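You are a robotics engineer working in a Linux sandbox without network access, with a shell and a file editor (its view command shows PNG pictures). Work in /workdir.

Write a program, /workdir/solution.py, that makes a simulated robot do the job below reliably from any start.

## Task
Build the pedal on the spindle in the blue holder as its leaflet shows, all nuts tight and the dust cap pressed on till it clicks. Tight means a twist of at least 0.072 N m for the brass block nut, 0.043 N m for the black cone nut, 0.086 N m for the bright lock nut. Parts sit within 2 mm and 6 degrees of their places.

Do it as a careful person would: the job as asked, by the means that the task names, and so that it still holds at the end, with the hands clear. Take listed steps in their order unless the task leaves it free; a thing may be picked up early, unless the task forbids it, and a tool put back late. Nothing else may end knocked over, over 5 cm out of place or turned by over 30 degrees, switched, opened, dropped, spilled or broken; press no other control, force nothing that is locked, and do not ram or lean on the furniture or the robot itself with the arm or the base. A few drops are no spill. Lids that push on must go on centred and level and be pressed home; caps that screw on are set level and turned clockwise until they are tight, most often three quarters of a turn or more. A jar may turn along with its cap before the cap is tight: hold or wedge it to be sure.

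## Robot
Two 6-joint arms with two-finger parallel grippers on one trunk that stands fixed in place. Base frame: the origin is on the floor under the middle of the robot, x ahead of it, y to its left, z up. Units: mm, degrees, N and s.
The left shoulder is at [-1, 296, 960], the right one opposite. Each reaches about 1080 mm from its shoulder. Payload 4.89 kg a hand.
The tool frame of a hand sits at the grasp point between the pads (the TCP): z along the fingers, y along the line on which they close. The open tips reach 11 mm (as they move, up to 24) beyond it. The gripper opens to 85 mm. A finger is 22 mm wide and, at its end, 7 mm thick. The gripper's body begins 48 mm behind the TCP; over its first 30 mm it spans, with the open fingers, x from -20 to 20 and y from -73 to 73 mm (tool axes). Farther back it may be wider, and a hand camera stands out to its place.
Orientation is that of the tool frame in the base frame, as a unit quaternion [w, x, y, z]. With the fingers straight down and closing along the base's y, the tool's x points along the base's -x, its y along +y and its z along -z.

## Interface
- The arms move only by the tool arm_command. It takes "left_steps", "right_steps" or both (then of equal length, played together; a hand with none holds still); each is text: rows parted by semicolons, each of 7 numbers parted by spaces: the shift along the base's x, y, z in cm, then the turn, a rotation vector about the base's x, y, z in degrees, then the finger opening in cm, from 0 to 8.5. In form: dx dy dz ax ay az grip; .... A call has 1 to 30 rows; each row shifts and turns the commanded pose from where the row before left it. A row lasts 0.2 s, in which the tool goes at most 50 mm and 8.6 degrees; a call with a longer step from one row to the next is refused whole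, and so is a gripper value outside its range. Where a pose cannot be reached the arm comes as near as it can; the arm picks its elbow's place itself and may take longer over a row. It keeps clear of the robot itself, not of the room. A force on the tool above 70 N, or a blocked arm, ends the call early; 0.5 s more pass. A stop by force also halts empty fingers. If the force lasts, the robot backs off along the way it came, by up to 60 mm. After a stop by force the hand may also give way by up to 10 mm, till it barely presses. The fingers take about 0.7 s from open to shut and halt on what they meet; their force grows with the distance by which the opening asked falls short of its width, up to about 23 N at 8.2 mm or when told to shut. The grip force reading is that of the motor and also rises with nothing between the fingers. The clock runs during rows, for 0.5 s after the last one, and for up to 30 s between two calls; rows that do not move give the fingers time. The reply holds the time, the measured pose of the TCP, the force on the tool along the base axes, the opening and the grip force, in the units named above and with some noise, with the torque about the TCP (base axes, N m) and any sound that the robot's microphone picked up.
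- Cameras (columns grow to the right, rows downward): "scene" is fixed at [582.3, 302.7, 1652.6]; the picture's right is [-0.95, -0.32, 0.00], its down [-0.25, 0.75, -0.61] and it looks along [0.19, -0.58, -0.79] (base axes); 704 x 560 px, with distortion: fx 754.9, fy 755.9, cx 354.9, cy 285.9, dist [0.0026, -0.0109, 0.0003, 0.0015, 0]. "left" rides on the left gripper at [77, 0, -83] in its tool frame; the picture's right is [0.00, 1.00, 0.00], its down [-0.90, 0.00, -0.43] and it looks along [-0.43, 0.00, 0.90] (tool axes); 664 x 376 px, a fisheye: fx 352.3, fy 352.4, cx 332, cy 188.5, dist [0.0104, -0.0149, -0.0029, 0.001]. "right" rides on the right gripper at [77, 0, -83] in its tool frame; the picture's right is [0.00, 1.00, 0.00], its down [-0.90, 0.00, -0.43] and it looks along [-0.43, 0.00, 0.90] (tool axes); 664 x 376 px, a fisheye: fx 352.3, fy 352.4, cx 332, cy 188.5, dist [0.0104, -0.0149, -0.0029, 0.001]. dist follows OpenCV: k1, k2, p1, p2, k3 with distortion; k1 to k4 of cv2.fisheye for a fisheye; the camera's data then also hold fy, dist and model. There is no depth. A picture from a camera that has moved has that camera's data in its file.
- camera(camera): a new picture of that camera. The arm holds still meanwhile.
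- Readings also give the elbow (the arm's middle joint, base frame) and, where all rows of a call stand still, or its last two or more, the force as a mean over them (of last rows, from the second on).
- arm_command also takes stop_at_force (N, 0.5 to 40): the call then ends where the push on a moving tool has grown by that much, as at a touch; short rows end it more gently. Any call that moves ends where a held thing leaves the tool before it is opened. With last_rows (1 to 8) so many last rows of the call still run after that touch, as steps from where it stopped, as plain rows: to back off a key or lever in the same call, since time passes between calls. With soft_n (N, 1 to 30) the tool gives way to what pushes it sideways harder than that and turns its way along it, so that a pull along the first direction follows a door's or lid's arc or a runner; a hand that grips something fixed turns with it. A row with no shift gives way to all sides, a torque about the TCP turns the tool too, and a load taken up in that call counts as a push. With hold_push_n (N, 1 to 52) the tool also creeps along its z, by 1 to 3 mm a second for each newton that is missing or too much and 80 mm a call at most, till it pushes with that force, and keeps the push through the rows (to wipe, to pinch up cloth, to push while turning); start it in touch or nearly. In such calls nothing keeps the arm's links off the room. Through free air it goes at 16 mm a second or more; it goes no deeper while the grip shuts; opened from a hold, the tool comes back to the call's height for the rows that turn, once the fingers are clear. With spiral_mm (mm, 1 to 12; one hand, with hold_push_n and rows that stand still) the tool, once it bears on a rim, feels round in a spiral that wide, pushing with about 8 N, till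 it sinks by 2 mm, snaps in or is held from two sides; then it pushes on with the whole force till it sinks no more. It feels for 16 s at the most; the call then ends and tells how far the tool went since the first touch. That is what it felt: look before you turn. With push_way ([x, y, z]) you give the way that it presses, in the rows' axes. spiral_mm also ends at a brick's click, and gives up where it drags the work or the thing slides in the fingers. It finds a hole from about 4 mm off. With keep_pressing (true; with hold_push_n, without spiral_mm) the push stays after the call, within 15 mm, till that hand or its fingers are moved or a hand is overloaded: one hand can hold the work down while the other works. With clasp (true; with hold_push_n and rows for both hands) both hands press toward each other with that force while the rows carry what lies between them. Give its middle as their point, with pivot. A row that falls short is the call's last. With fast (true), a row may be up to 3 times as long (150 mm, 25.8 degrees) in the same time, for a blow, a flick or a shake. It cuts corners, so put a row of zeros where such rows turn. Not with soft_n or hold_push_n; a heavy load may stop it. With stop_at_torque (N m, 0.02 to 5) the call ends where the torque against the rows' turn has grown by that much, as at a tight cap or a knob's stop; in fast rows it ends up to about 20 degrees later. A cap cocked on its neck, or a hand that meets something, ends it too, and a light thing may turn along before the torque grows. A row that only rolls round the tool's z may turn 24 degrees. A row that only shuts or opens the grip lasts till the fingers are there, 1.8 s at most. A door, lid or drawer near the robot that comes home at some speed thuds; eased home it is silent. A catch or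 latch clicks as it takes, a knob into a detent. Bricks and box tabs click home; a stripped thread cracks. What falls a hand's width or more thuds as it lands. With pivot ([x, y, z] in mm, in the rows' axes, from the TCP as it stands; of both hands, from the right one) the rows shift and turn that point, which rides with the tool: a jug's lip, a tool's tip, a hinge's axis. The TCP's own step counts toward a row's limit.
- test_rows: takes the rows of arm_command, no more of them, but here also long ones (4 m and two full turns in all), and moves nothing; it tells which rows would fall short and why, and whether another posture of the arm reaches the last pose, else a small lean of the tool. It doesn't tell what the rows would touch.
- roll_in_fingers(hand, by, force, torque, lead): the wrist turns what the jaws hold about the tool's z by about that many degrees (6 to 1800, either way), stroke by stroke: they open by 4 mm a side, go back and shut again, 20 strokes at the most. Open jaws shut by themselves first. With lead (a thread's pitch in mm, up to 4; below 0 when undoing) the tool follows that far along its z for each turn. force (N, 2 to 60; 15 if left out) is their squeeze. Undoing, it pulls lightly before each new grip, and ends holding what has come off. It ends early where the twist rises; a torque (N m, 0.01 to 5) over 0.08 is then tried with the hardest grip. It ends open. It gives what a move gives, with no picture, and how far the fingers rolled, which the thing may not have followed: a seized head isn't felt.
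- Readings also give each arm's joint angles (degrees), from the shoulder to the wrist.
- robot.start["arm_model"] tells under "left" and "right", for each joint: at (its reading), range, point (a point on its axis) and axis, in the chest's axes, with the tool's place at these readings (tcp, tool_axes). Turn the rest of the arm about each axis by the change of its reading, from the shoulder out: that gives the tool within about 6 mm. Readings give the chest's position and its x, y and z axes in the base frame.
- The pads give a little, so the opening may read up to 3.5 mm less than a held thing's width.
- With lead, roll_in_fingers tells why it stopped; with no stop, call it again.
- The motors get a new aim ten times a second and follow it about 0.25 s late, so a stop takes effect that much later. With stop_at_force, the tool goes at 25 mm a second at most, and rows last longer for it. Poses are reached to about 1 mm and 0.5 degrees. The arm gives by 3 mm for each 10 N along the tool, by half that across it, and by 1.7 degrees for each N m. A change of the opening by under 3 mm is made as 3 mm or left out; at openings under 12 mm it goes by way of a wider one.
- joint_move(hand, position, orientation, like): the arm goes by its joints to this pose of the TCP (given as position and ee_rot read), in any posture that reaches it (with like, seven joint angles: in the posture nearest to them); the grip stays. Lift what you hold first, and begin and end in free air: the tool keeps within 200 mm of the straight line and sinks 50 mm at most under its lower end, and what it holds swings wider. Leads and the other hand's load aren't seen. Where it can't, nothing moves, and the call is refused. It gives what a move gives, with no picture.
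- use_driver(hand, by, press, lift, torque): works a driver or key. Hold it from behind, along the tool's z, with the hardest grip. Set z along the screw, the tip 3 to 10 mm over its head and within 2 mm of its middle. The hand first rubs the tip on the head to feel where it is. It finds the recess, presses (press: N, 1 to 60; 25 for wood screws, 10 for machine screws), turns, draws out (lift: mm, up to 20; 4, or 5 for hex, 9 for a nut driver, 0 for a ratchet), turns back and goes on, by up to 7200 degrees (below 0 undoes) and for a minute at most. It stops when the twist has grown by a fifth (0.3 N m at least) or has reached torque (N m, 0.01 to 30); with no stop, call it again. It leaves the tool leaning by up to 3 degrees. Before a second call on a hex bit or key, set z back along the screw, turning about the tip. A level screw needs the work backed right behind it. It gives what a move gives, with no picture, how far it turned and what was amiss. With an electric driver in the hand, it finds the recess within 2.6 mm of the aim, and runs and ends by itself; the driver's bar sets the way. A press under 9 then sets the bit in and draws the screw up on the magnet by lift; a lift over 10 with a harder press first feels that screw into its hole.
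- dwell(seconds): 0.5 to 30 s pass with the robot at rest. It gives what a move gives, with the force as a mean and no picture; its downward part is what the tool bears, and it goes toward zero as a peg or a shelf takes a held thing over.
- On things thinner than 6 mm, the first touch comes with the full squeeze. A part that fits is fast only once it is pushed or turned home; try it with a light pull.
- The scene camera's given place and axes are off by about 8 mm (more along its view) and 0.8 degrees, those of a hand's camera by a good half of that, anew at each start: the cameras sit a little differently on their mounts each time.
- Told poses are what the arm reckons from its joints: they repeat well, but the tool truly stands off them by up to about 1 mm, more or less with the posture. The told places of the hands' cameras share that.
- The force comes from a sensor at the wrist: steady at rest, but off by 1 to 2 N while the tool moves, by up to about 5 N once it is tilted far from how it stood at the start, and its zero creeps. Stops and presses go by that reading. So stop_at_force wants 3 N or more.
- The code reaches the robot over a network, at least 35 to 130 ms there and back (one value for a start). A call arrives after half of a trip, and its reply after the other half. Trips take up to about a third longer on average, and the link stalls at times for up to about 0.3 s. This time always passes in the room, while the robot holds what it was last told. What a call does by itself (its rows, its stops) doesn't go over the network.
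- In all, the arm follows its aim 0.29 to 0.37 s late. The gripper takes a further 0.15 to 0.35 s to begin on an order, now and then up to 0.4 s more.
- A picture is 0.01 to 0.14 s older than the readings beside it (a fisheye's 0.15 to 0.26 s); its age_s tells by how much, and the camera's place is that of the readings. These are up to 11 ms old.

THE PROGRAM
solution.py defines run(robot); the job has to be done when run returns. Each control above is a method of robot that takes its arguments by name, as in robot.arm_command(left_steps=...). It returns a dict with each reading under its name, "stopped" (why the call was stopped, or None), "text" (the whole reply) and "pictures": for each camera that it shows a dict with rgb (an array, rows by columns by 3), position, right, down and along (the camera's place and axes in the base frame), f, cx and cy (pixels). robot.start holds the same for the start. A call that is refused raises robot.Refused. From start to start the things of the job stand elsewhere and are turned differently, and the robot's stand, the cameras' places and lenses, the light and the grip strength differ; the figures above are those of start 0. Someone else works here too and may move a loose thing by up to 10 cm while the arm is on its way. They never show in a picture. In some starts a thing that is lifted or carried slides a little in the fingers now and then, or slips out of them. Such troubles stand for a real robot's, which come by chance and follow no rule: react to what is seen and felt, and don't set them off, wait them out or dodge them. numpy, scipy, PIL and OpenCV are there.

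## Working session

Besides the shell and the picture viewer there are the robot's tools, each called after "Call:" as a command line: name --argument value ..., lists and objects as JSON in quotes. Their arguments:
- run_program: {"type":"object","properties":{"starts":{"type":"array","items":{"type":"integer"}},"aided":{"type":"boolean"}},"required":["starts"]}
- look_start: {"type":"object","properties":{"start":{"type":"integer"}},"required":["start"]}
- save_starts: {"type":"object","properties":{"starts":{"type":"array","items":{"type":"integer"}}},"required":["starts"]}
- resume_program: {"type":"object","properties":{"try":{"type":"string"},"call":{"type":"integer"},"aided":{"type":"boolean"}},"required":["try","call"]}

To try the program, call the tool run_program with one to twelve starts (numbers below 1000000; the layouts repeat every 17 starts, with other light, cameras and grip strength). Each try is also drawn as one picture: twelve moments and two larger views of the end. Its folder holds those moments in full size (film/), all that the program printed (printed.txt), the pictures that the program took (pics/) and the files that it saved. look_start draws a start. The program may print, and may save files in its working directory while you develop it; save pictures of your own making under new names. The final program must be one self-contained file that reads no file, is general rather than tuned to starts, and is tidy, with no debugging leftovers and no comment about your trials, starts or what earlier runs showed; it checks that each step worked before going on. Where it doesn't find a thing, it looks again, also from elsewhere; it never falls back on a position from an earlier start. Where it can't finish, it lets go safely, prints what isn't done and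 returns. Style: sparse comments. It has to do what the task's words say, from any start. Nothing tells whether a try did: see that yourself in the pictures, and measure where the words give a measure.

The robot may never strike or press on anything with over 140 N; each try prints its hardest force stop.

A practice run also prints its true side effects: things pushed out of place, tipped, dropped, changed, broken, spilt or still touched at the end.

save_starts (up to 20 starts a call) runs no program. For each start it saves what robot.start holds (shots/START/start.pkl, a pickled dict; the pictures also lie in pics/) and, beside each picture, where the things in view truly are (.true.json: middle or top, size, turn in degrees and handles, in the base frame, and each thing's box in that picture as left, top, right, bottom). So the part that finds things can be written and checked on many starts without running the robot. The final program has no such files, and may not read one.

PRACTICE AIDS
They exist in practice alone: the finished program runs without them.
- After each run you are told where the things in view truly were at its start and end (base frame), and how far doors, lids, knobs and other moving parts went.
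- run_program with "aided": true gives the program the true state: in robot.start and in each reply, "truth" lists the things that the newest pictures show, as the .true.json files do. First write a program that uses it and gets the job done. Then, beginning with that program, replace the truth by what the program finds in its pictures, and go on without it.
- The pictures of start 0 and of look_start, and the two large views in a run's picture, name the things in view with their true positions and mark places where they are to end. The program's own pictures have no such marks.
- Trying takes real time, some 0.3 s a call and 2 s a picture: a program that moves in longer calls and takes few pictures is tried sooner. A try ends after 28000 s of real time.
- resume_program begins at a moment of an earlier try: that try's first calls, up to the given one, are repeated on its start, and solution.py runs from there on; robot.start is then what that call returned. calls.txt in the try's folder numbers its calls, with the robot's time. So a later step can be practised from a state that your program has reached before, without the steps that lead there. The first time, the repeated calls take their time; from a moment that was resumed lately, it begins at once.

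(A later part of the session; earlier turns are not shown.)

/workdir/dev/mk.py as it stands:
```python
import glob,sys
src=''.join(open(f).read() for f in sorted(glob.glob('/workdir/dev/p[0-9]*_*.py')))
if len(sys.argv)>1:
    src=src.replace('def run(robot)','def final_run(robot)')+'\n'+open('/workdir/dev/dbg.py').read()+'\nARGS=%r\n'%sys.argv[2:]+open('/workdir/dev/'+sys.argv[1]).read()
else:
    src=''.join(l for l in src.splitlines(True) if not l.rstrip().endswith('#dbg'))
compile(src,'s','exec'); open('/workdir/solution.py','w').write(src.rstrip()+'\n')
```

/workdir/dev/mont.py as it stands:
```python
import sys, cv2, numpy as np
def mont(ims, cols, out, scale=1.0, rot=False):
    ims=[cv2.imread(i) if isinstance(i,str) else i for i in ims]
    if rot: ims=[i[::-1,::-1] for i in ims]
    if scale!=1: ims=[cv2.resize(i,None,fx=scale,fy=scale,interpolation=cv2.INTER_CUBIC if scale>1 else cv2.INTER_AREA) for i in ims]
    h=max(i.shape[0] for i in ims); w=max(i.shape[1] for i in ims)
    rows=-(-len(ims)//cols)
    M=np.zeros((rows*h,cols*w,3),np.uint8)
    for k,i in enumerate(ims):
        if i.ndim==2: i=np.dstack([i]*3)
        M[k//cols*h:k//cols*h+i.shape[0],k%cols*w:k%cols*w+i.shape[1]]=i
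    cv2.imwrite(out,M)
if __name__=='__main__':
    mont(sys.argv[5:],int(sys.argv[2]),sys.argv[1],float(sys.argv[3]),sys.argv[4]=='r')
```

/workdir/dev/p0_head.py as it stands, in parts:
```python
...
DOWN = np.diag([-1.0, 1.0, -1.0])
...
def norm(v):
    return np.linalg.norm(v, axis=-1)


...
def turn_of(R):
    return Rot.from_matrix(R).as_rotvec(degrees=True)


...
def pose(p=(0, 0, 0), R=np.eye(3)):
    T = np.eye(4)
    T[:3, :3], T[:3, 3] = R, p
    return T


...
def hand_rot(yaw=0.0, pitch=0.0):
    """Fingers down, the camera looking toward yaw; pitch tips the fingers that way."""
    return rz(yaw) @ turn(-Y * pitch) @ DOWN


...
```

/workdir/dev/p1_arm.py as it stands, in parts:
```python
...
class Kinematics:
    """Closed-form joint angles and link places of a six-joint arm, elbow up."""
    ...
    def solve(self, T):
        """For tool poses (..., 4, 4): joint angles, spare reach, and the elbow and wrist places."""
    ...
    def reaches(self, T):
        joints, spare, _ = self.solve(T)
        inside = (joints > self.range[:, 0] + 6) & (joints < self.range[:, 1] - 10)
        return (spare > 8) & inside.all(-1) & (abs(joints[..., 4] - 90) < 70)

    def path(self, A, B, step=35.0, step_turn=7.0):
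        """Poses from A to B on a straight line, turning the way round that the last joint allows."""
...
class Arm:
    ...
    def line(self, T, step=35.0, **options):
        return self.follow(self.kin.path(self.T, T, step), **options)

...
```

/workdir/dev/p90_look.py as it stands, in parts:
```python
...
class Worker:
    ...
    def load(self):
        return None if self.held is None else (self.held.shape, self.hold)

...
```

```bash
cd /workdir; grep -E "^28[0-7] " runs/045_start47/log.txt | cut -c1-420; grep -E "^ *28[3-4]\b" runs/045_start47/calls.txt | cut -c1-300; cd dev; python - <<'E'
from dv import *
st=pickle.load(open('/workdir/shots/13/start.pkl','rb')); k=Kinematics(st,'right'); print(k.range, k.base)
for yaw,lean in ((0,59),(180,-59)):
  for p in ([424.5,-128.2,820],[424.5,-128.2,795],[390.7,-128.3,841]):
    j,sp,L=k.solve(pose(p,hand_rot(yaw,lean))); print(yaw,lean,p,j.round(0),np.round(L[:4]).tolist())
E
```

```text
280 498.8 arm_command {'right_steps': '18 rows -0.0841 -0.0029 -0.0186 1.3019 -5.1918 -4.0332 4.8'} -> p [424.5, -128.2, 820.1] w 57.7 F [0.7, 0.9, -0.8] M [-0.08, 0.05, -0.12] | None | {}
281 499.8 arm_command {'right_steps': '1 rows 0.0000 0.0000 0.0000 0.0000 0.0000 0.0000 4.8600'} -> p [424.5, -128.3, 820.1] w 57.7 F [0.72, 0.88, -0.82] M [-0.06, 0.03, -0.1] | None | {}
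283 501.1 arm_command {'right_steps': '4 rows 0.0324 -0.0280 -0.3327 0.5404 -0.1044 -0.2522 4.86', 'stop_at_force': 3} -> p [424.5, -128.3, 820.1] w 57.7 F [0.8, 1.0, -0.7] M [-0.09, 0.06, -0.14] | None | {}
284 507.9 arm_command {'right_steps': '30 rows 0.0042 -0.0036 -0.1171 0.0697 -0.0135 -0.0326 4.86', 'stop_at_force': 3} -> p [424.6, -128.3, 820.1] w 57.7 F [0.7, 0.8, -1.0] M [-0.08, 0.02, -0.1] | None | {}
285 508.8 arm_command {'right_steps': '1 rows 0.0042 -0.0036 -0.1171 0.0699 -0.0132 -0.0322 4.86', 'stop_at_force': 3} -> p [424.5, -128.3, 820.1] w 57.7 F [0.9, 1.2, -0.9] M [-0.11, 0.05, -0.16] | None | {}
286 510.2 arm_command {'right_steps': '1 rows 0.0000 0.0000 0.0000 0.0000 0.0000 0.0000 6.4600'} -> p [424.5, -128.2, 820.1] w 64.8 F [0.73, 0.84, -0.47] M [-0.08, 0.01, -0.1] | None | {}
287 511.8 arm_command {'right_steps': '4 rows -0.8607 0.0040 0.5091 0.0000 0.0000 0.0000 6.4600;'} -> p [390.7, -128.3, 841.0] w 64.8 F [0.5, 0.7, -1.0] M [-0.05, -0.08, -0.1] | None | {}
283 501.1 s arm_command
284 507.9 s arm_command
[[-170.  170.]
 [ -95.  112.]
 [   2.  164.]
 [ -66.  273.]
 [-170.  170.]
 [-175.  175.]] [  60.07 -420.08  960.1 ]
0 59 [424.5, -128.2, 820] [ 38.  47. 143. 243. 122.  22.] [[300.0, -224.0, 1251.0], [247.0, -266.0, 865.0], [169.0, -165.0, 865.0], [217.0, -128.0, 945.0]]
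0 59 [424.5, -128.2, 795] [ 38.  52. 142. 246. 122.  22.] [[321.0, -208.0, 1221.0], [247.0, -266.0, 840.0], [169.0, -165.0, 840.0], [217.0, -128.0, 920.0]]
0 59 [390.7, -128.3, 841] [ 42.  42. 147. 240. 125.  25.] [[267.0, -224.0, 1275.0], [222.0, -265.0, 888.0], [137.0, -170.0, 888.0], [183.0, -128.0, 966.0]]
180 -59 [424.5, -128.2, 820] [  38.   47.  143.  243.  122. -158.] [[300.0, -224.0, 1251.0], [247.0, -266.0, 865.0], [169.0, -165.0, 865.0], [217.0, -128.0, 945.0]]
180 -59 [424.5, -128.2, 795] [  38.   52.  142.  246.  122. -158.] [[321.0, -208.0, 1221.0], [247.0, -266.0, 840.0], [169.0, -165.0, 840.0], [217.0, -128.0, 920.0]]
180 -59 [390.7, -128.3, 841] [  42.   42.  147.  240.  125. -155.] [[267.0, -224.0, 1275.0], [222.0, -265.0, 888.0], [137.0, -170.0, 888.0], [183.0, -128.0, 966.0]]
```

```bash
cd /workdir/dev; cat > x8.py <<'E'
def run(robot):
    Arm(robot,'left').line(pose([430,330,1150],DOWN))
    arm=Arm(robot,'right'); arm.line(pose([520,-250,1000],hand_rot(0)))
    rng=np.random.default_rng(int(abs(robot.start['right_position'][0])*10)); out=[]; t0=time.time()
    for _ in range(5000):
        if len(out)>=500 or time.time()-t0>420: break
        p=[rng.uniform(300,650) if rng.random()<.8 else rng.uniform(650,1050),rng.uniform(-650,80),rng.uniform(755,930)]
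        yaw,lean=rng.uniform(-180,180),rng.choice([-1,1])*rng.uniform(15,72)
        T=pose(p,hand_rot(yaw,lean)); j,sp,L=arm.kin.solve(T); path=arm.kin.path(arm.T,T,80,25)
        if not arm.kin.reaches(arm.kin.path(arm.T,T,10,3)).all() or np.array(L[:4])[:,2].min()<740+66: continue
        rows=np.column_stack([np.diff(path[:,:3,3],axis=0)/10,turn_of(path[1:,:3,:3]@path[:-1,:3,:3].transpose(0,2,1)),np.full(len(path)-1,6)])
        try: txt=robot.test_rows(right_steps='; '.join(' '.join('%.4f'%v for v in r) for r in rows))['text']
        except robot.Refused as e: txt='REFUSED %s'%e
        out.append(dict(T=T,yaw=yaw,lean=lean,j=j,L=np.array(L[:4]),n=len(rows),txt=txt))
    pickle.dump(out,open('reach.pkl','wb')); print(len(out),time.time()-t0)
E
python mk.py x8.py
```

```text
(no output)
```

Call:
run_program --starts '[47,0]' --aided true

```text
start 47: the program ran to its end; ended at 68 s after 502 calls; force stops 0; side effects: none; picture: runs/046_start47/film.png
truly, at the start (base frame, mm): dust seal middle [517.0, -509.0, 759.0], turned -92.0 degrees; ball cage middle [519.0, -444.0, 759.0], turned -92.0 degrees; ball cage middle [646.0, -383.0, 759.0], turned -92.0 degrees; pedal cup middle [580.0, -511.0, 762.0], turned -92.0 degrees; pedal cup middle [582.0, -446.0, 758.0], turned -92.0 degrees; pedal cage frame middle [837.0, -91.0, 753.0], turned -102.0 degrees; chrome barrel middle [627.0, -153.0, 792.0], turned -85.0 degrees; tread block middle [460.0, -10.0, 781.0], turned -80.0 degrees; tread block middle [488.0, -146.0, 752.0], turned 74.0 degrees; outer end plate middle [688.0, -50.0, 759.0], turned -85.0 degrees; spindle washer middle [642.0, -513.0, 758.0], turned -92.0 degrees; brass block nut middle [561.0, -32.0, 761.0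], turned -85.0 degrees; brass block nut middle [567.0, -91.0, 761.0], turned -85.0 degrees; black cone nut middle [644.0, -448.0, 761.0], turned -92.0 degrees; bright lock nut middle [707.0, -505.0, 760.0], turned -92.0 degrees; black dust cap middle [759.0, -276.0, 752.0], turned 125.0 degrees
truly, at the end (base frame, mm): dust seal middle [517.0, -509.0, 759.0], turned -92.0 degrees; ball cage middle [519.0, -444.0, 759.0], turned -92.0 degrees; ball cage middle [646.0, -383.0, 759.0], turned -92.0 degrees; pedal cup middle [580.0, -511.0, 762.0], turned -92.0 degrees; pedal cup middle [582.0, -446.0, 758.0], turned -92.0 degrees; pedal cage frame middle [837.0, -91.0, 753.0], turned -102.0 degrees; chrome barrel middle [627.0, -153.0, 792.0], turned -85.0 degrees; tread block middle [460.0, -10.0, 781.0], turned -80.0 degrees; tread block middle [488.0, -146.0, 752.0], turned 74.0 degrees; outer end plate middle [688.0, -50.0, 759.0], turned -85.0 degrees; spindle washer middle [642.0, -513.0, 758.0], turned -92.0 degrees; brass block nut middle [561.0, -32.0, 761.0], turned -85.0 degrees; brass block nut middle [567.0, -91.0, 761.0], turned -85.0 degrees; black cone nut middle [644.0, -448.0, 761.0], turned -92.0 degrees; bright lock nut middle [707.0, -505.0, 760.0], turned -92.0 degrees; black dust cap middle [759.0, -276.0, 752.0], turned 125.0 degrees
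500 49.49335503578186

start 0: the program ran to its end; ended at 66 s after 502 calls; force stops 0; side effects: none; picture: runs/046_start0/film.png
truly, at the start (base frame, mm): dust seal middle [774.0, -515.0, 759.0], turned -77.0 degrees; ball cage middle [760.0, -451.0, 759.0], turned -77.0 degrees; ball cage middle [867.0, -360.0, 759.0], turned -77.0 degrees; pedal cup middle [836.0, -500.0, 762.0], turned -77.0 degrees; pedal cup middle [821.0, -437.0, 758.0], turned -77.0 degrees; pedal cage frame middle [932.0, -219.0, 790.0], turned -145.0 degrees; chrome barrel middle [769.0, -149.0, 792.0], turned -94.0 degrees; tread block middle [992.0, -8.0, 781.0], turned -93.0 degrees; tread block middle [989.0, -118.0, 762.0], turned -5.0 degrees; outer end plate middle [846.0, -57.0, 759.0], turned -94.0 degrees; spindle washer middle [896.0, -486.0, 758.0], turned -77.0 degrees; brass block nut middle [724.0, -18.0, 761.0], turned -94.0 degrees; brass block nut middle [719.0, -78.0, 761.0], turned -94.0 degrees; black cone nut middle [881.0, -423.0, 761.0], turned -77.0 degrees; bright lock nut middle [957.0, -462.0, 760.0], turned -77.0 degrees; black dust cap middle [717.0, -261.0, 752.0], turned -77.0 degrees
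truly, at the end (base frame, mm): dust seal middle [774.0, -515.0, 759.0], turned -77.0 degrees; ball cage middle [760.0, -451.0, 759.0], turned -77.0 degrees; ball cage middle [867.0, -360.0, 759.0], turned -77.0 degrees; pedal cup middle [836.0, -500.0, 762.0], turned -77.0 degrees; pedal cup middle [821.0, -437.0, 758.0], turned -77.0 degrees; pedal cage frame middle [932.0, -219.0, 790.0], turned -145.0 degrees; chrome barrel middle [769.0, -149.0, 792.0], turned -94.0 degrees; tread block middle [992.0, -8.0, 781.0], turned -93.0 degrees; tread block middle [989.0, -118.0, 762.0], turned -5.0 degrees; outer end plate middle [846.0, -57.0, 759.0], turned -94.0 degrees; spindle washer middle [896.0, -486.0, 758.0], turned -77.0 degrees; brass block nut middle [724.0, -18.0, 761.0], turned -94.0 degrees; brass block nut middle [719.0, -78.0, 761.0], turned -94.0 degrees; black cone nut middle [881.0, -423.0, 761.0], turned -77.0 degrees; bright lock nut middle [957.0, -462.0, 760.0], turned -77.0 degrees; black dust cap middle [717.0, -261.0, 752.0], turned -77.0 degrees
500 49.37688493728638
```

```bash
cd /workdir/dev; python - <<'E'
from dv import *
import collections
D=sum([pickle.load(open(f,'rb')) for f in glob.glob('/workdir/runs/046*/reach.pkl')],[])
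C=collections.Counter(re.sub(r'-?\d+\.?\d*','#',d['txt'])[:330] for d in D)
for t,n in C.most_common(9): print(n,repr(t))
print(len(C))
E
```

```text
985 'every row is in reach'
15 "right hand would fall short: row # (row #: the arm would meet the robot's body; short by # mm and # degrees; no clear posture reaches the last pose from here; it does with the tool turned by [#, #, #] degrees about the base axes)"
2
```

```bash
cd /workdir/dev; python - <<'E'
from dv import *
D=sum([pickle.load(open(f,'rb')) for f in glob.glob('/workdir/runs/046*/reach.pkl')],[])
bad=np.array(['short' in d['txt'] for d in D]); L=np.array([d['L'] for d in D])
for d in D:
    if 'short' in d['txt']: print(d['T'][:3,3].round(),round(d['yaw']),round(d['lean']),d['j'].round(),d['L'][1:].round().tolist(),re.findall(r'short by [^;]*',d['txt']))
r=norm(L[:,1:,:2]).min(1)
for i in np.argsort(r)[:45]: print(int(r[i]),'BAD' if bad[i] else '',L[i,2:].round().tolist(),end=' | ')
E
```

```text
[ 388. -245.  836.] -51 68 [ 42.  30. 141. 165. 158.  97.] [[258.0, -233.0, 939.0], [173.0, -138.0, 939.0], [247.0, -72.0, 927.0]] ['short by 33.0 mm and 13.0 degrees']
[ 545. -386.  764.] -153 -64 [-39.  63. 146. 249.  35. 135.] [[211.0, -534.0, 808.0], [291.0, -435.0, 808.0], [351.0, -484.0, 871.0]] ['short by 16.0 mm and 10.0 degrees']
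[ 762. -151.  909.] 127 -72 [  28.   53.   81.  158.  160. -116.] [[604.0, -122.0, 945.0], [544.0, -10.0, 945.0], [624.0, 33.0, 986.0]] ['short by 40.0 mm and 21.0 degrees']
[301.  65. 782.] 166 -62 [ 72.  46. 117. 169. 152. -98.] [[184.0, -16.0, 884.0], [63.0, 23.0, 884.0], [94.0, 118.0, 896.0]] ['short by 15.0 mm and 6.0 degrees']
[ 414. -118.  791.] -4 63 [ 44.  55. 138. 246. 131.  26.] [[243.0, -236.0, 821.0], [155.0, -144.0, 821.0], [199.0, -103.0, 901.0]] ['short by 24.0 mm and 6.0 degrees']
[395.  33. 803.] -18 63 [ 61.  46. 116. 181. 151.  69.] [[257.0, -43.0, 881.0], [145.0, 18.0, 881.0], [191.0, 101.0, 913.0]] ['short by 17.0 mm and 3.0 degrees']
[ 353. -340.  902.] 118 -68 [ 32.  10. 150. 148. 157. -78.] [[234.0, -302.0, 1013.0], [165.0, -195.0, 1013.0], [248.0, -142.0, 994.0]] ['short by 4.0 mm and 3.0 degrees']
[ 523. -449.  760.] 179 -54 [-35.  62. 150. 260.  63. 158.] [[200.0, -511.0, 829.0], [274.0, -408.0, 829.0], [328.0, -446.0, 904.0]] ['short by 15.0 mm and 9.0 degrees']
[ 457. -465.  847.] -74 65 [  5.  36. 143. 201. 152.  65.] [[315.0, -390.0, 913.0], [304.0, -263.0, 913.0], [396.0, -255.0, 951.0]] ['short by 18.0 mm and 7.0 degrees']
[ 566. -447.  846.] -74 59 [  5.  35. 127. 179. 148.  69.] [[426.0, -381.0, 939.0], [414.0, -255.0, 939.0], [509.0, -246.0, 969.0]] ['short by 3.0 mm and 1.0 degrees']
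[ 562. -405.  827.] 104 -62 [ 11.  37. 124. 166. 152. -96.] [[437.0, -341.0, 931.0], [413.0, -216.0, 931.0], [511.0, -197.0, 940.0]] ['short by 7.0 mm and 4.0 degrees']
[ 566. -470.  893.] 96 -68 [  5.  31. 122. 155. 158. -92.] [[456.0, -380.0, 978.0], [445.0, -254.0, 978.0], [545.0, -246.0, 982.0]] ['short by 18.0 mm and 9.0 degrees']
[357. -21. 785.] 35 61 [ 40.  59. 142. 262.  94.   2.] [[227.0, -272.0, 815.0], [146.0, -174.0, 815.0], [184.0, -143.0, 903.0]] ['short by 37.0 mm and 7.0 degrees']
[427.   6. 900.] -15 71 [ 58.  41. 119. 200. 155.  47.] [[274.0, -67.0, 915.0], [166.0, 1.0, 915.0], [206.0, 65.0, 979.0]] ['short by 21.0 mm and 5.0 degrees']
[480.  49. 821.] 146 -68 [ 56.  48. 100. 146. 158. -88.] [[345.0, 22.0, 913.0], [239.0, 92.0, 913.0], [294.0, 175.0, 911.0]] ['short by 25.0 mm and 12.0 degrees']
67 BAD [[63.0, 23.0, 884.0], [94.0, 118.0, 896.0]] | 90  [[87.0, -28.0, 914.0], [126.0, 62.0, 931.0]] | 138  [[128.0, -52.0, 980.0], [168.0, 13.0, 1045.0]] | 141  [[120.0, -74.0, 878.0], [157.0, -15.0, 950.0]] | 141  [[89.0, -124.0, 879.0], [123.0, -71.0, 957.0]] | 145  [[85.0, -132.0, 932.0], [133.0, -58.0, 979.0]] | 146 BAD [[145.0, 18.0, 881.0], [191.0, 101.0, 913.0]] | 151  [[132.0, 75.0, 1076.0], [169.0, 161.0, 1040.0]] | 153  [[124.0, -90.0, 1031.0], [181.0, -8.0, 1039.0]] | 155  [[150.0, -41.0, 940.0], [199.0, 33.0, 986.0]] | 162  [[91.0, -149.0, 1048.0], [146.0, -73.0, 1082.0]] | 165  [[149.0, -73.0, 865.0], [200.0, -2.0, 913.0]] | 165 BAD [[166.0, 1.0, 915.0], [206.0, 65.0, 979.0]] | 167  [[161.0, -49.0, 1067.0], [215.0, 27.0, 1104.0]] | 189  [[171.0, -81.0, 1063.0], [234.0, -6.0, 1081.0]] | 190  [[130.0, -139.0, 1054.0], [196.0, -65.0, 1043.0]] | 191  [[162.0, -102.0, 990.0], [226.0, -29.0, 1016.0]] | 195  [[195.0, 0.0, 929.0], [251.0, 78.0, 959.0]] |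 202  [[128.0, -156.0, 979.0], [187.0, -95.0, 1032.0]] | 202  [[202.0, -6.0, 1001.0], [257.0, 67.0, 960.0]] | 202  [[188.0, -77.0, 1053.0], [254.0, -3.0, 1050.0]] | 206  [[199.0, 54.0, 1001.0], [252.0, 139.0, 1004.0]] | 211 BAD [[155.0, -144.0, 821.0], [199.0, -103.0, 901.0]] | 212  [[200.0, -70.0, 1109.0], [265.0, 0.0, 1138.0]] | 215  [[209.0, 54.0, 1068.0], [247.0, 113.0, 997.0]] | 220  [[218.0, -30.0, 978.0], [277.0, 39.0, 934.0]] | 220  [[219.0, 19.0, 1106.0], [275.0, 94.0, 1071.0]] | 221  [[141.0, -171.0, 953.0], [212.0, -109.0, 987.0]] | 221 BAD [[173.0, -138.0, 939.0], [247.0, -72.0, 927.0]] | 222  [[141.0, -172.0, 1003.0], [216.0, -106.0, 1009.0]] | 222  [[123.0, -185.0, 1012.0], [195.0, -122.0, 1041.0]] | 224  [[172.0, -144.0, 887.0], [247.0, -78.0, 896.0]] | 225  [[224.0, -21.0, 888.0], [270.0, 32.0, 959.0]] | 226  [[220.0, -55.0, 925.0], [284.0, 13.0, 958.0]] | 227  [[204.0, -100.0, 954.0], [268.0, -40.0, 1000.0]] | 227 BAD [[146.0, -174.0, 815.0], [184.0, -143.0, 903.0]] | 231  [[231.0, 10.0, 1096.0], [278.0, 69.0, 1031.0]] | 235  [[177.0, -155.0, 986.0], [255.0, -92.0, 995.0]] | 238  [[238.0, 11.0, 1023.0], [301.0, 88.0, 1032.0]] | 242  [[233.0, -66.0, 920.0], [272.0, -28.0, 1004.0]] | 244  [[156.0, -188.0, 944.0], [208.0, -152.0, 1022.0]] | 246  [[245.0, 27.0, 1051.0], [307.0, 105.0, 1063.0]] | 250  [[186.0, -169.0, 965.0], [261.0, -116.0, 924.0]] | 251  [[173.0, -182.0, 1016.0], [255.0, -126.0, 1012.0]] | 252  [[162.0, -194.0, 949.0], [236.0, -146.0, 996.0]] | 
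```

```bash
cd /workdir/dev; ls; wc -l p*_*.py; cat mk.py; cat ed.py
```

```text
base.py
cache
dbg.py
dv.py
ed.py
ex1.py
ex2.py
ex3.py
ex4.py
ex5.py
ex6.py
lg.sh
mk.py
mont.py
old
p0_head.py
p1_arm.py
p2_cam.py
p3_shapes.py
p4_kit.py
p5_scene.py
p6_loose.py
p7_world.py
p90_look.py
p91_hand.py
p92_job.py
sm.sh
t3.py
t_a.py
t_b.py
t_cal.py
t_cal2.py
t_chg.py
t_col.py
t_edge.py
t_fing.py
t_geo.py
t_geo2.py
t_hull.py
t_kin.py
t_leaf.py
t_loose.py
t_map.py
t_mc.py
t_plan.py
t_scene.py
t_tip.py
t_tip2.py
t_wall.py
t_why.py
x1.py
x2.py
x3.py
x4.py
x5.py
x6.py
x7.py
x8.py
   118 p0_head.py
   128 p1_arm.py
   157 p2_cam.py
   283 p3_shapes.py
    56 p4_kit.py
   104 p5_scene.py
   174 p6_loose.py
   106 p7_world.py
   276 p90_look.py
   371 p91_hand.py
   471 p92_job.py
  2244 total
import glob,sys
src=''.join(open(f).read() for f in sorted(glob.glob('/workdir/dev/p[0-9]*_*.py')))
if len(sys.argv)>1:
    src=src.replace('def run(robot)','def final_run(robot)')+'\n'+open('/workdir/dev/dbg.py').read()+'\nARGS=%r\n'%sys.argv[2:]+open('/workdir/dev/'+sys.argv[1]).read()
else:
    src=''.join(l for l in src.splitlines(True) if not l.rstrip().endswith('#dbg'))
compile(src,'s','exec'); open('/workdir/solution.py','w').write(src.rstrip()+'\n')
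def sub(fn,a,b,count=1):
    s=open(fn).read(); assert a in s,(fn,a); open(fn,'w').write(s.replace(a,b,count))
def between(fn,a,b,new):
    s=open(fn).read(); i=s.index(a); j=s.index(b,i) if b else len(s); open(fn,'w').write(s[:i]+new+s[j:])
```

```bash
cd /workdir/dev; cat p0_head.py p1_arm.py
```

```text
"""Builds the rubber-block pedal on the spindle in the blue holder, with the right arm and its hand camera."""
import functools
import itertools
import re

import cv2
import numpy as np
from scipy import ndimage
from scipy.optimize import least_squares
from scipy.spatial import ConvexHull, cKDTree
from scipy.spatial.transform import Rotation as Rot

X, Y, Z = np.eye(3)
DOWN = np.diag([-1.0, 1.0, -1.0])


class Failed(Exception):
    """Something went wrong that may go right at another attempt."""


class Slipped(Failed):
    """The held part has left the fingers."""


class Hopeless(Exception):
    """The job cannot be finished."""


class Lost(Hopeless):
    """A part is nowhere to be seen on the bench."""


# ---------------------------------------------------------------- geometry

def unit(v):
    v = np.asarray(v, float)
    return v / (np.linalg.norm(v, axis=-1, keepdims=True) + 1e-12)


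def norm(v):
    return np.linalg.norm(v, axis=-1)


def turn(degrees):
    return Rot.from_rotvec(np.asarray(degrees, float), degrees=True).as_matrix()


def turn_of(R):
    return Rot.from_matrix(R).as_rotvec(degrees=True)


def rz(degrees):
    return turn(Z * degrees)


def wrap(angle, period=360.0):
    return (angle + period / 2) % period - period / 2


def bearing(v):
    return np.degrees(np.arctan2(v[..., 1], v[..., 0]))


def angle_between(a, b):
    return np.degrees(np.arccos(np.clip(np.sum(unit(a) * unit(b), -1), -1, 1)))


def swing(a, b):
    """The shortest rotation that takes direction a to direction b."""
    axis = np.cross(a, b)
    if norm(axis) < 1e-9:
        axis = np.cross(a, X if abs(a[0]) < 0.9 else Y)
    return turn(unit(axis) * angle_between(a, b))


def pose(p=(0, 0, 0), R=np.eye(3)):
    T = np.eye(4)
    T[:3, :3], T[:3, 3] = R, p
    return T


def inv(T):
    return pose(-T[:3, :3].T @ T[:3, 3], T[:3, :3].T)


def place(T, P):
    return np.asarray(P, float) @ T[:3, :3].T + T[:3, 3]


def shifted(T, d):
    return pose(T[:3, 3] + d, T[:3, :3])


def hand_rot(yaw=0.0, pitch=0.0):
    """Fingers down, the camera looking toward yaw; pitch tips the fingers that way."""
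    return rz(yaw) @ turn(-Y * pitch) @ DOWN


def grid(*axes):
    return np.stack(np.meshgrid(*axes, indexing='ij'), -1)


def sphere(count):
    """Evenly spread directions, from up to down."""
    k = np.arange(count) + 0.5
    z = 1 - 2 * k / count
    return np.column_stack([np.sqrt(1 - z * z) * np.cos(2.4 * k), np.sqrt(1 - z * z) * np.sin(2.4 * k), z])


def sample(image, uv):
    """Bilinear values of an image at pixel places of any shape; zero outside."""
    flat = np.asarray(uv, np.float32).reshape(-1, 2)
    width = min(max(len(flat), 1), 4096)
    padded = np.concatenate([flat, np.zeros((-len(flat) % width if len(flat) else 1, 2), np.float32)])
    out = cv2.remap(image, padded.reshape(-1, width, 2), None, cv2.INTER_LINEAR)
    return out.reshape((-1,) + image.shape[2:])[:len(flat)].reshape(np.shape(uv)[:-1] + image.shape[2:])


# ---------------------------------------------------------------- the arm

class Kinematics:
    """Closed-form joint angles and link places of a six-joint arm, elbow up."""

    def __init__(self, start, side):
        model = start['arm_model'][side]
        chest = pose(start['chest position'], np.array(start['chest axes']).T)
        base, shoulder, _, elbow, wrist1, wrist2, wrist3 = place(chest, model['point'])
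        across = unit(chest[:3, :3] @ model['axis'][1])
        flat = lambda v: norm(v - across * (v @ across))
        self.base = np.array([base[0], base[1], shoulder[2]])
        self.upper, self.fore = flat(elbow - shoulder), flat(wrist1 - elbow)
        self.offset = (wrist2 - base) @ across
        self.fore_offset = (wrist1 - base) @ across
        self.link = np.array(model['axis'][5]) @ (wrist2 - wrist3)
        self.hand = norm(place(chest, model['tcp']) - wrist3) + 100.0
        self.range = np.array(model['range'], float)[[0, 1, 3, 4, 5, 6]]

    def solve(self, T):
        """For tool poses (..., 4, 4): joint angles, spare reach, and the elbow and wrist places."""
        x, z = T[..., :3, 0], T[..., :3, 2]
        centre = T[..., :3, 3] - self.hand * z
        d = centre - self.base
        q1 = np.arctan2(d[..., 1], d[..., 0]) - np.arcsin(np.clip(self.offset / norm(d[..., :2]), -1, 1))
        ahead = np.stack([np.cos(q1), np.sin(q1), 0 * q1], -1)
        across = np.cross(Z, ahead)
        back = unit(np.cross(across, z))
        wrist2 = centre + self.link * back
        r, h = np.sum((wrist2 - self.base) * ahead, -1), (wrist2 - self.base)[..., 2]
        span = np.hypot(r, h)
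        bend = np.arccos(np.clip((span ** 2 - self.upper ** 2 - self.fore ** 2) / (2 * self.upper * self.fore), -1, 1))
        lean = np.arctan2(r, h) - np.arctan2(self.fore * np.sin(bend), self.upper + self.fore * np.cos(bend))
        pitch = np.arctan2(-back[..., 2], -np.sum(back * ahead, -1))
        q5 = np.arccos(np.clip(np.sum(across * z, -1), -1, 1))
        q6 = np.arctan2(np.sum(np.cross(back, x) * z, -1), np.sum(back * x, -1))
        joints = np.degrees(np.stack([q1, lean, bend, lean + bend + pitch, q5, q6], -1))
        side = self.base + self.fore_offset * across
        elbow = side + self.upper * (np.sin(lean)[..., None] * ahead + np.cos(lean)[..., None] * Z)
        wrist1 = side + r[..., None] * ahead + h[..., None] * Z
        return joints, self.upper + self.fore - span, (elbow, wrist1, wrist2, centre, across)

    def reaches(self, T):
        joints, spare, _ = self.solve(T)
        inside = (joints > self.range[:, 0] + 6) & (joints < self.range[:, 1] - 10)
        return (spare > 8) & inside.all(-1) & (abs(joints[..., 4] - 90) < 70)

    def path(self, A, B, step=35.0, step_turn=7.0):
        """Poses from A to B on a straight line, turning the way round that the last joint allows."""
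        leans, yaws = [], []
        for T in (A, B):
            lean = swing(-Z, T[:3, 2])
            joints = self.solve(T)[0]
            guess = joints[0] - joints[5]
            leans.append(turn_of(lean))
            yaws.append(guess + wrap(bearing(-(lean.T @ T[:3, 0])) - guess))
        angle = np.hypot(norm(leans[1] - leans[0]), yaws[1] - yaws[0]) * 1.1
        count = int(max(1, np.ceil(norm(B[:3, 3] - A[:3, 3]) / step), np.ceil(angle / step_turn)))
        s = np.linspace(0, 1, count + 1)[:, None]
        out = np.tile(np.eye(4), (count + 1, 1, 1))
        out[:, :3, 3] = A[:3, 3] * (1 - s) + B[:3, 3] * s
        out[:, :3, :3] = turn(leans[0] * (1 - s) + leans[1] * s) @ turn(Z * (yaws[0] * (1 - s) + yaws[1] * s)) @ DOWN
        return out


class Arm:
    def __init__(self, robot, side):
        self.robot, self.side = robot, side
        self.kin, self.clicked = Kinematics(robot.start, side), False
        self.take(robot.start)
        self.grip = min(self.width, 85.0)

    def take(self, reply):
        s = self.side
        w, x, y, z = reply[s + '_ee_rot']
        self.T = pose(reply[s + '_position'], Rot.from_quat([x, y, z, w]).as_matrix())
        self.width = reply[s + '_gripper_width']
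        self.force = np.array(reply.get(s + '_mean force', reply[s + '_wrist_force']), float)
        self.moment = np.array(reply[s + '_moment'], float)
        self.joints = reply[s + '_joint angles']
        heard = ' '.join(line for line in reply['text'].splitlines() if line.startswith('heard'))
        for sound in re.findall('snap|click|pop', heard):
            self.clicked = sound != 'pop'
        return reply.get('stopped')

    @property
    def p(self):
        return self.T[:3, 3].copy()

    def rows(self, shifts, turns=None, grip=None, **options):
        """Plays rows of shifts (mm) and turns (degrees); returns why it stopped, or None."""
        if grip is not None:
            self.grip = float(np.clip(grip, 0, 85))
        shifts = np.reshape(shifts, (-1, 3))
        turns = np.zeros_like(shifts) if turns is None else np.reshape(turns, (-1, 3))
        table = np.column_stack([shifts / 10, turns, np.full(len(shifts), self.grip / 10)])
        for first in range(0, len(table), 30):
            text = '; '.join(' '.join('%.4f' % v for v in row) for row in table[first:first + 30])
            stopped = self.take(self.robot.arm_command(**{self.side + '_steps': text}, **options))
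            if stopped:
                return stopped
        return None

    def follow(self, poses, **options):
        turns = turn_of(poses[1:, :3, :3] @ poses[:-1, :3, :3].transpose(0, 2, 1))
        return self.rows(np.diff(poses[:, :3, 3], axis=0), turns, **options)

    def line(self, T, step=35.0, **options):
        return self.follow(self.kin.path(self.T, T, step), **options)

    def shift(self, d, step=35.0, **options):
        count = max(1, int(np.ceil(norm(d) / step)))
        return self.rows(np.tile(np.asarray(d) / count, (count, 1)), **options)

    def spin(self, degrees, step=23.5, **options):
        """Turns the upright hand about itself, anticlockwise as seen from above."""
        count = max(1, int(np.ceil(abs(degrees) / step)))
        return self.rows(np.zeros((count, 3)), np.tile(Z * degrees / count, (count, 1)), **options)

    def fingers(self, opening):
        if abs(opening - self.grip) > 0.1:
            self.rows(np.zeros(3), grip=opening)

    def feel(self):
        self.rows(np.zeros((2, 3)))
        return self.force
```

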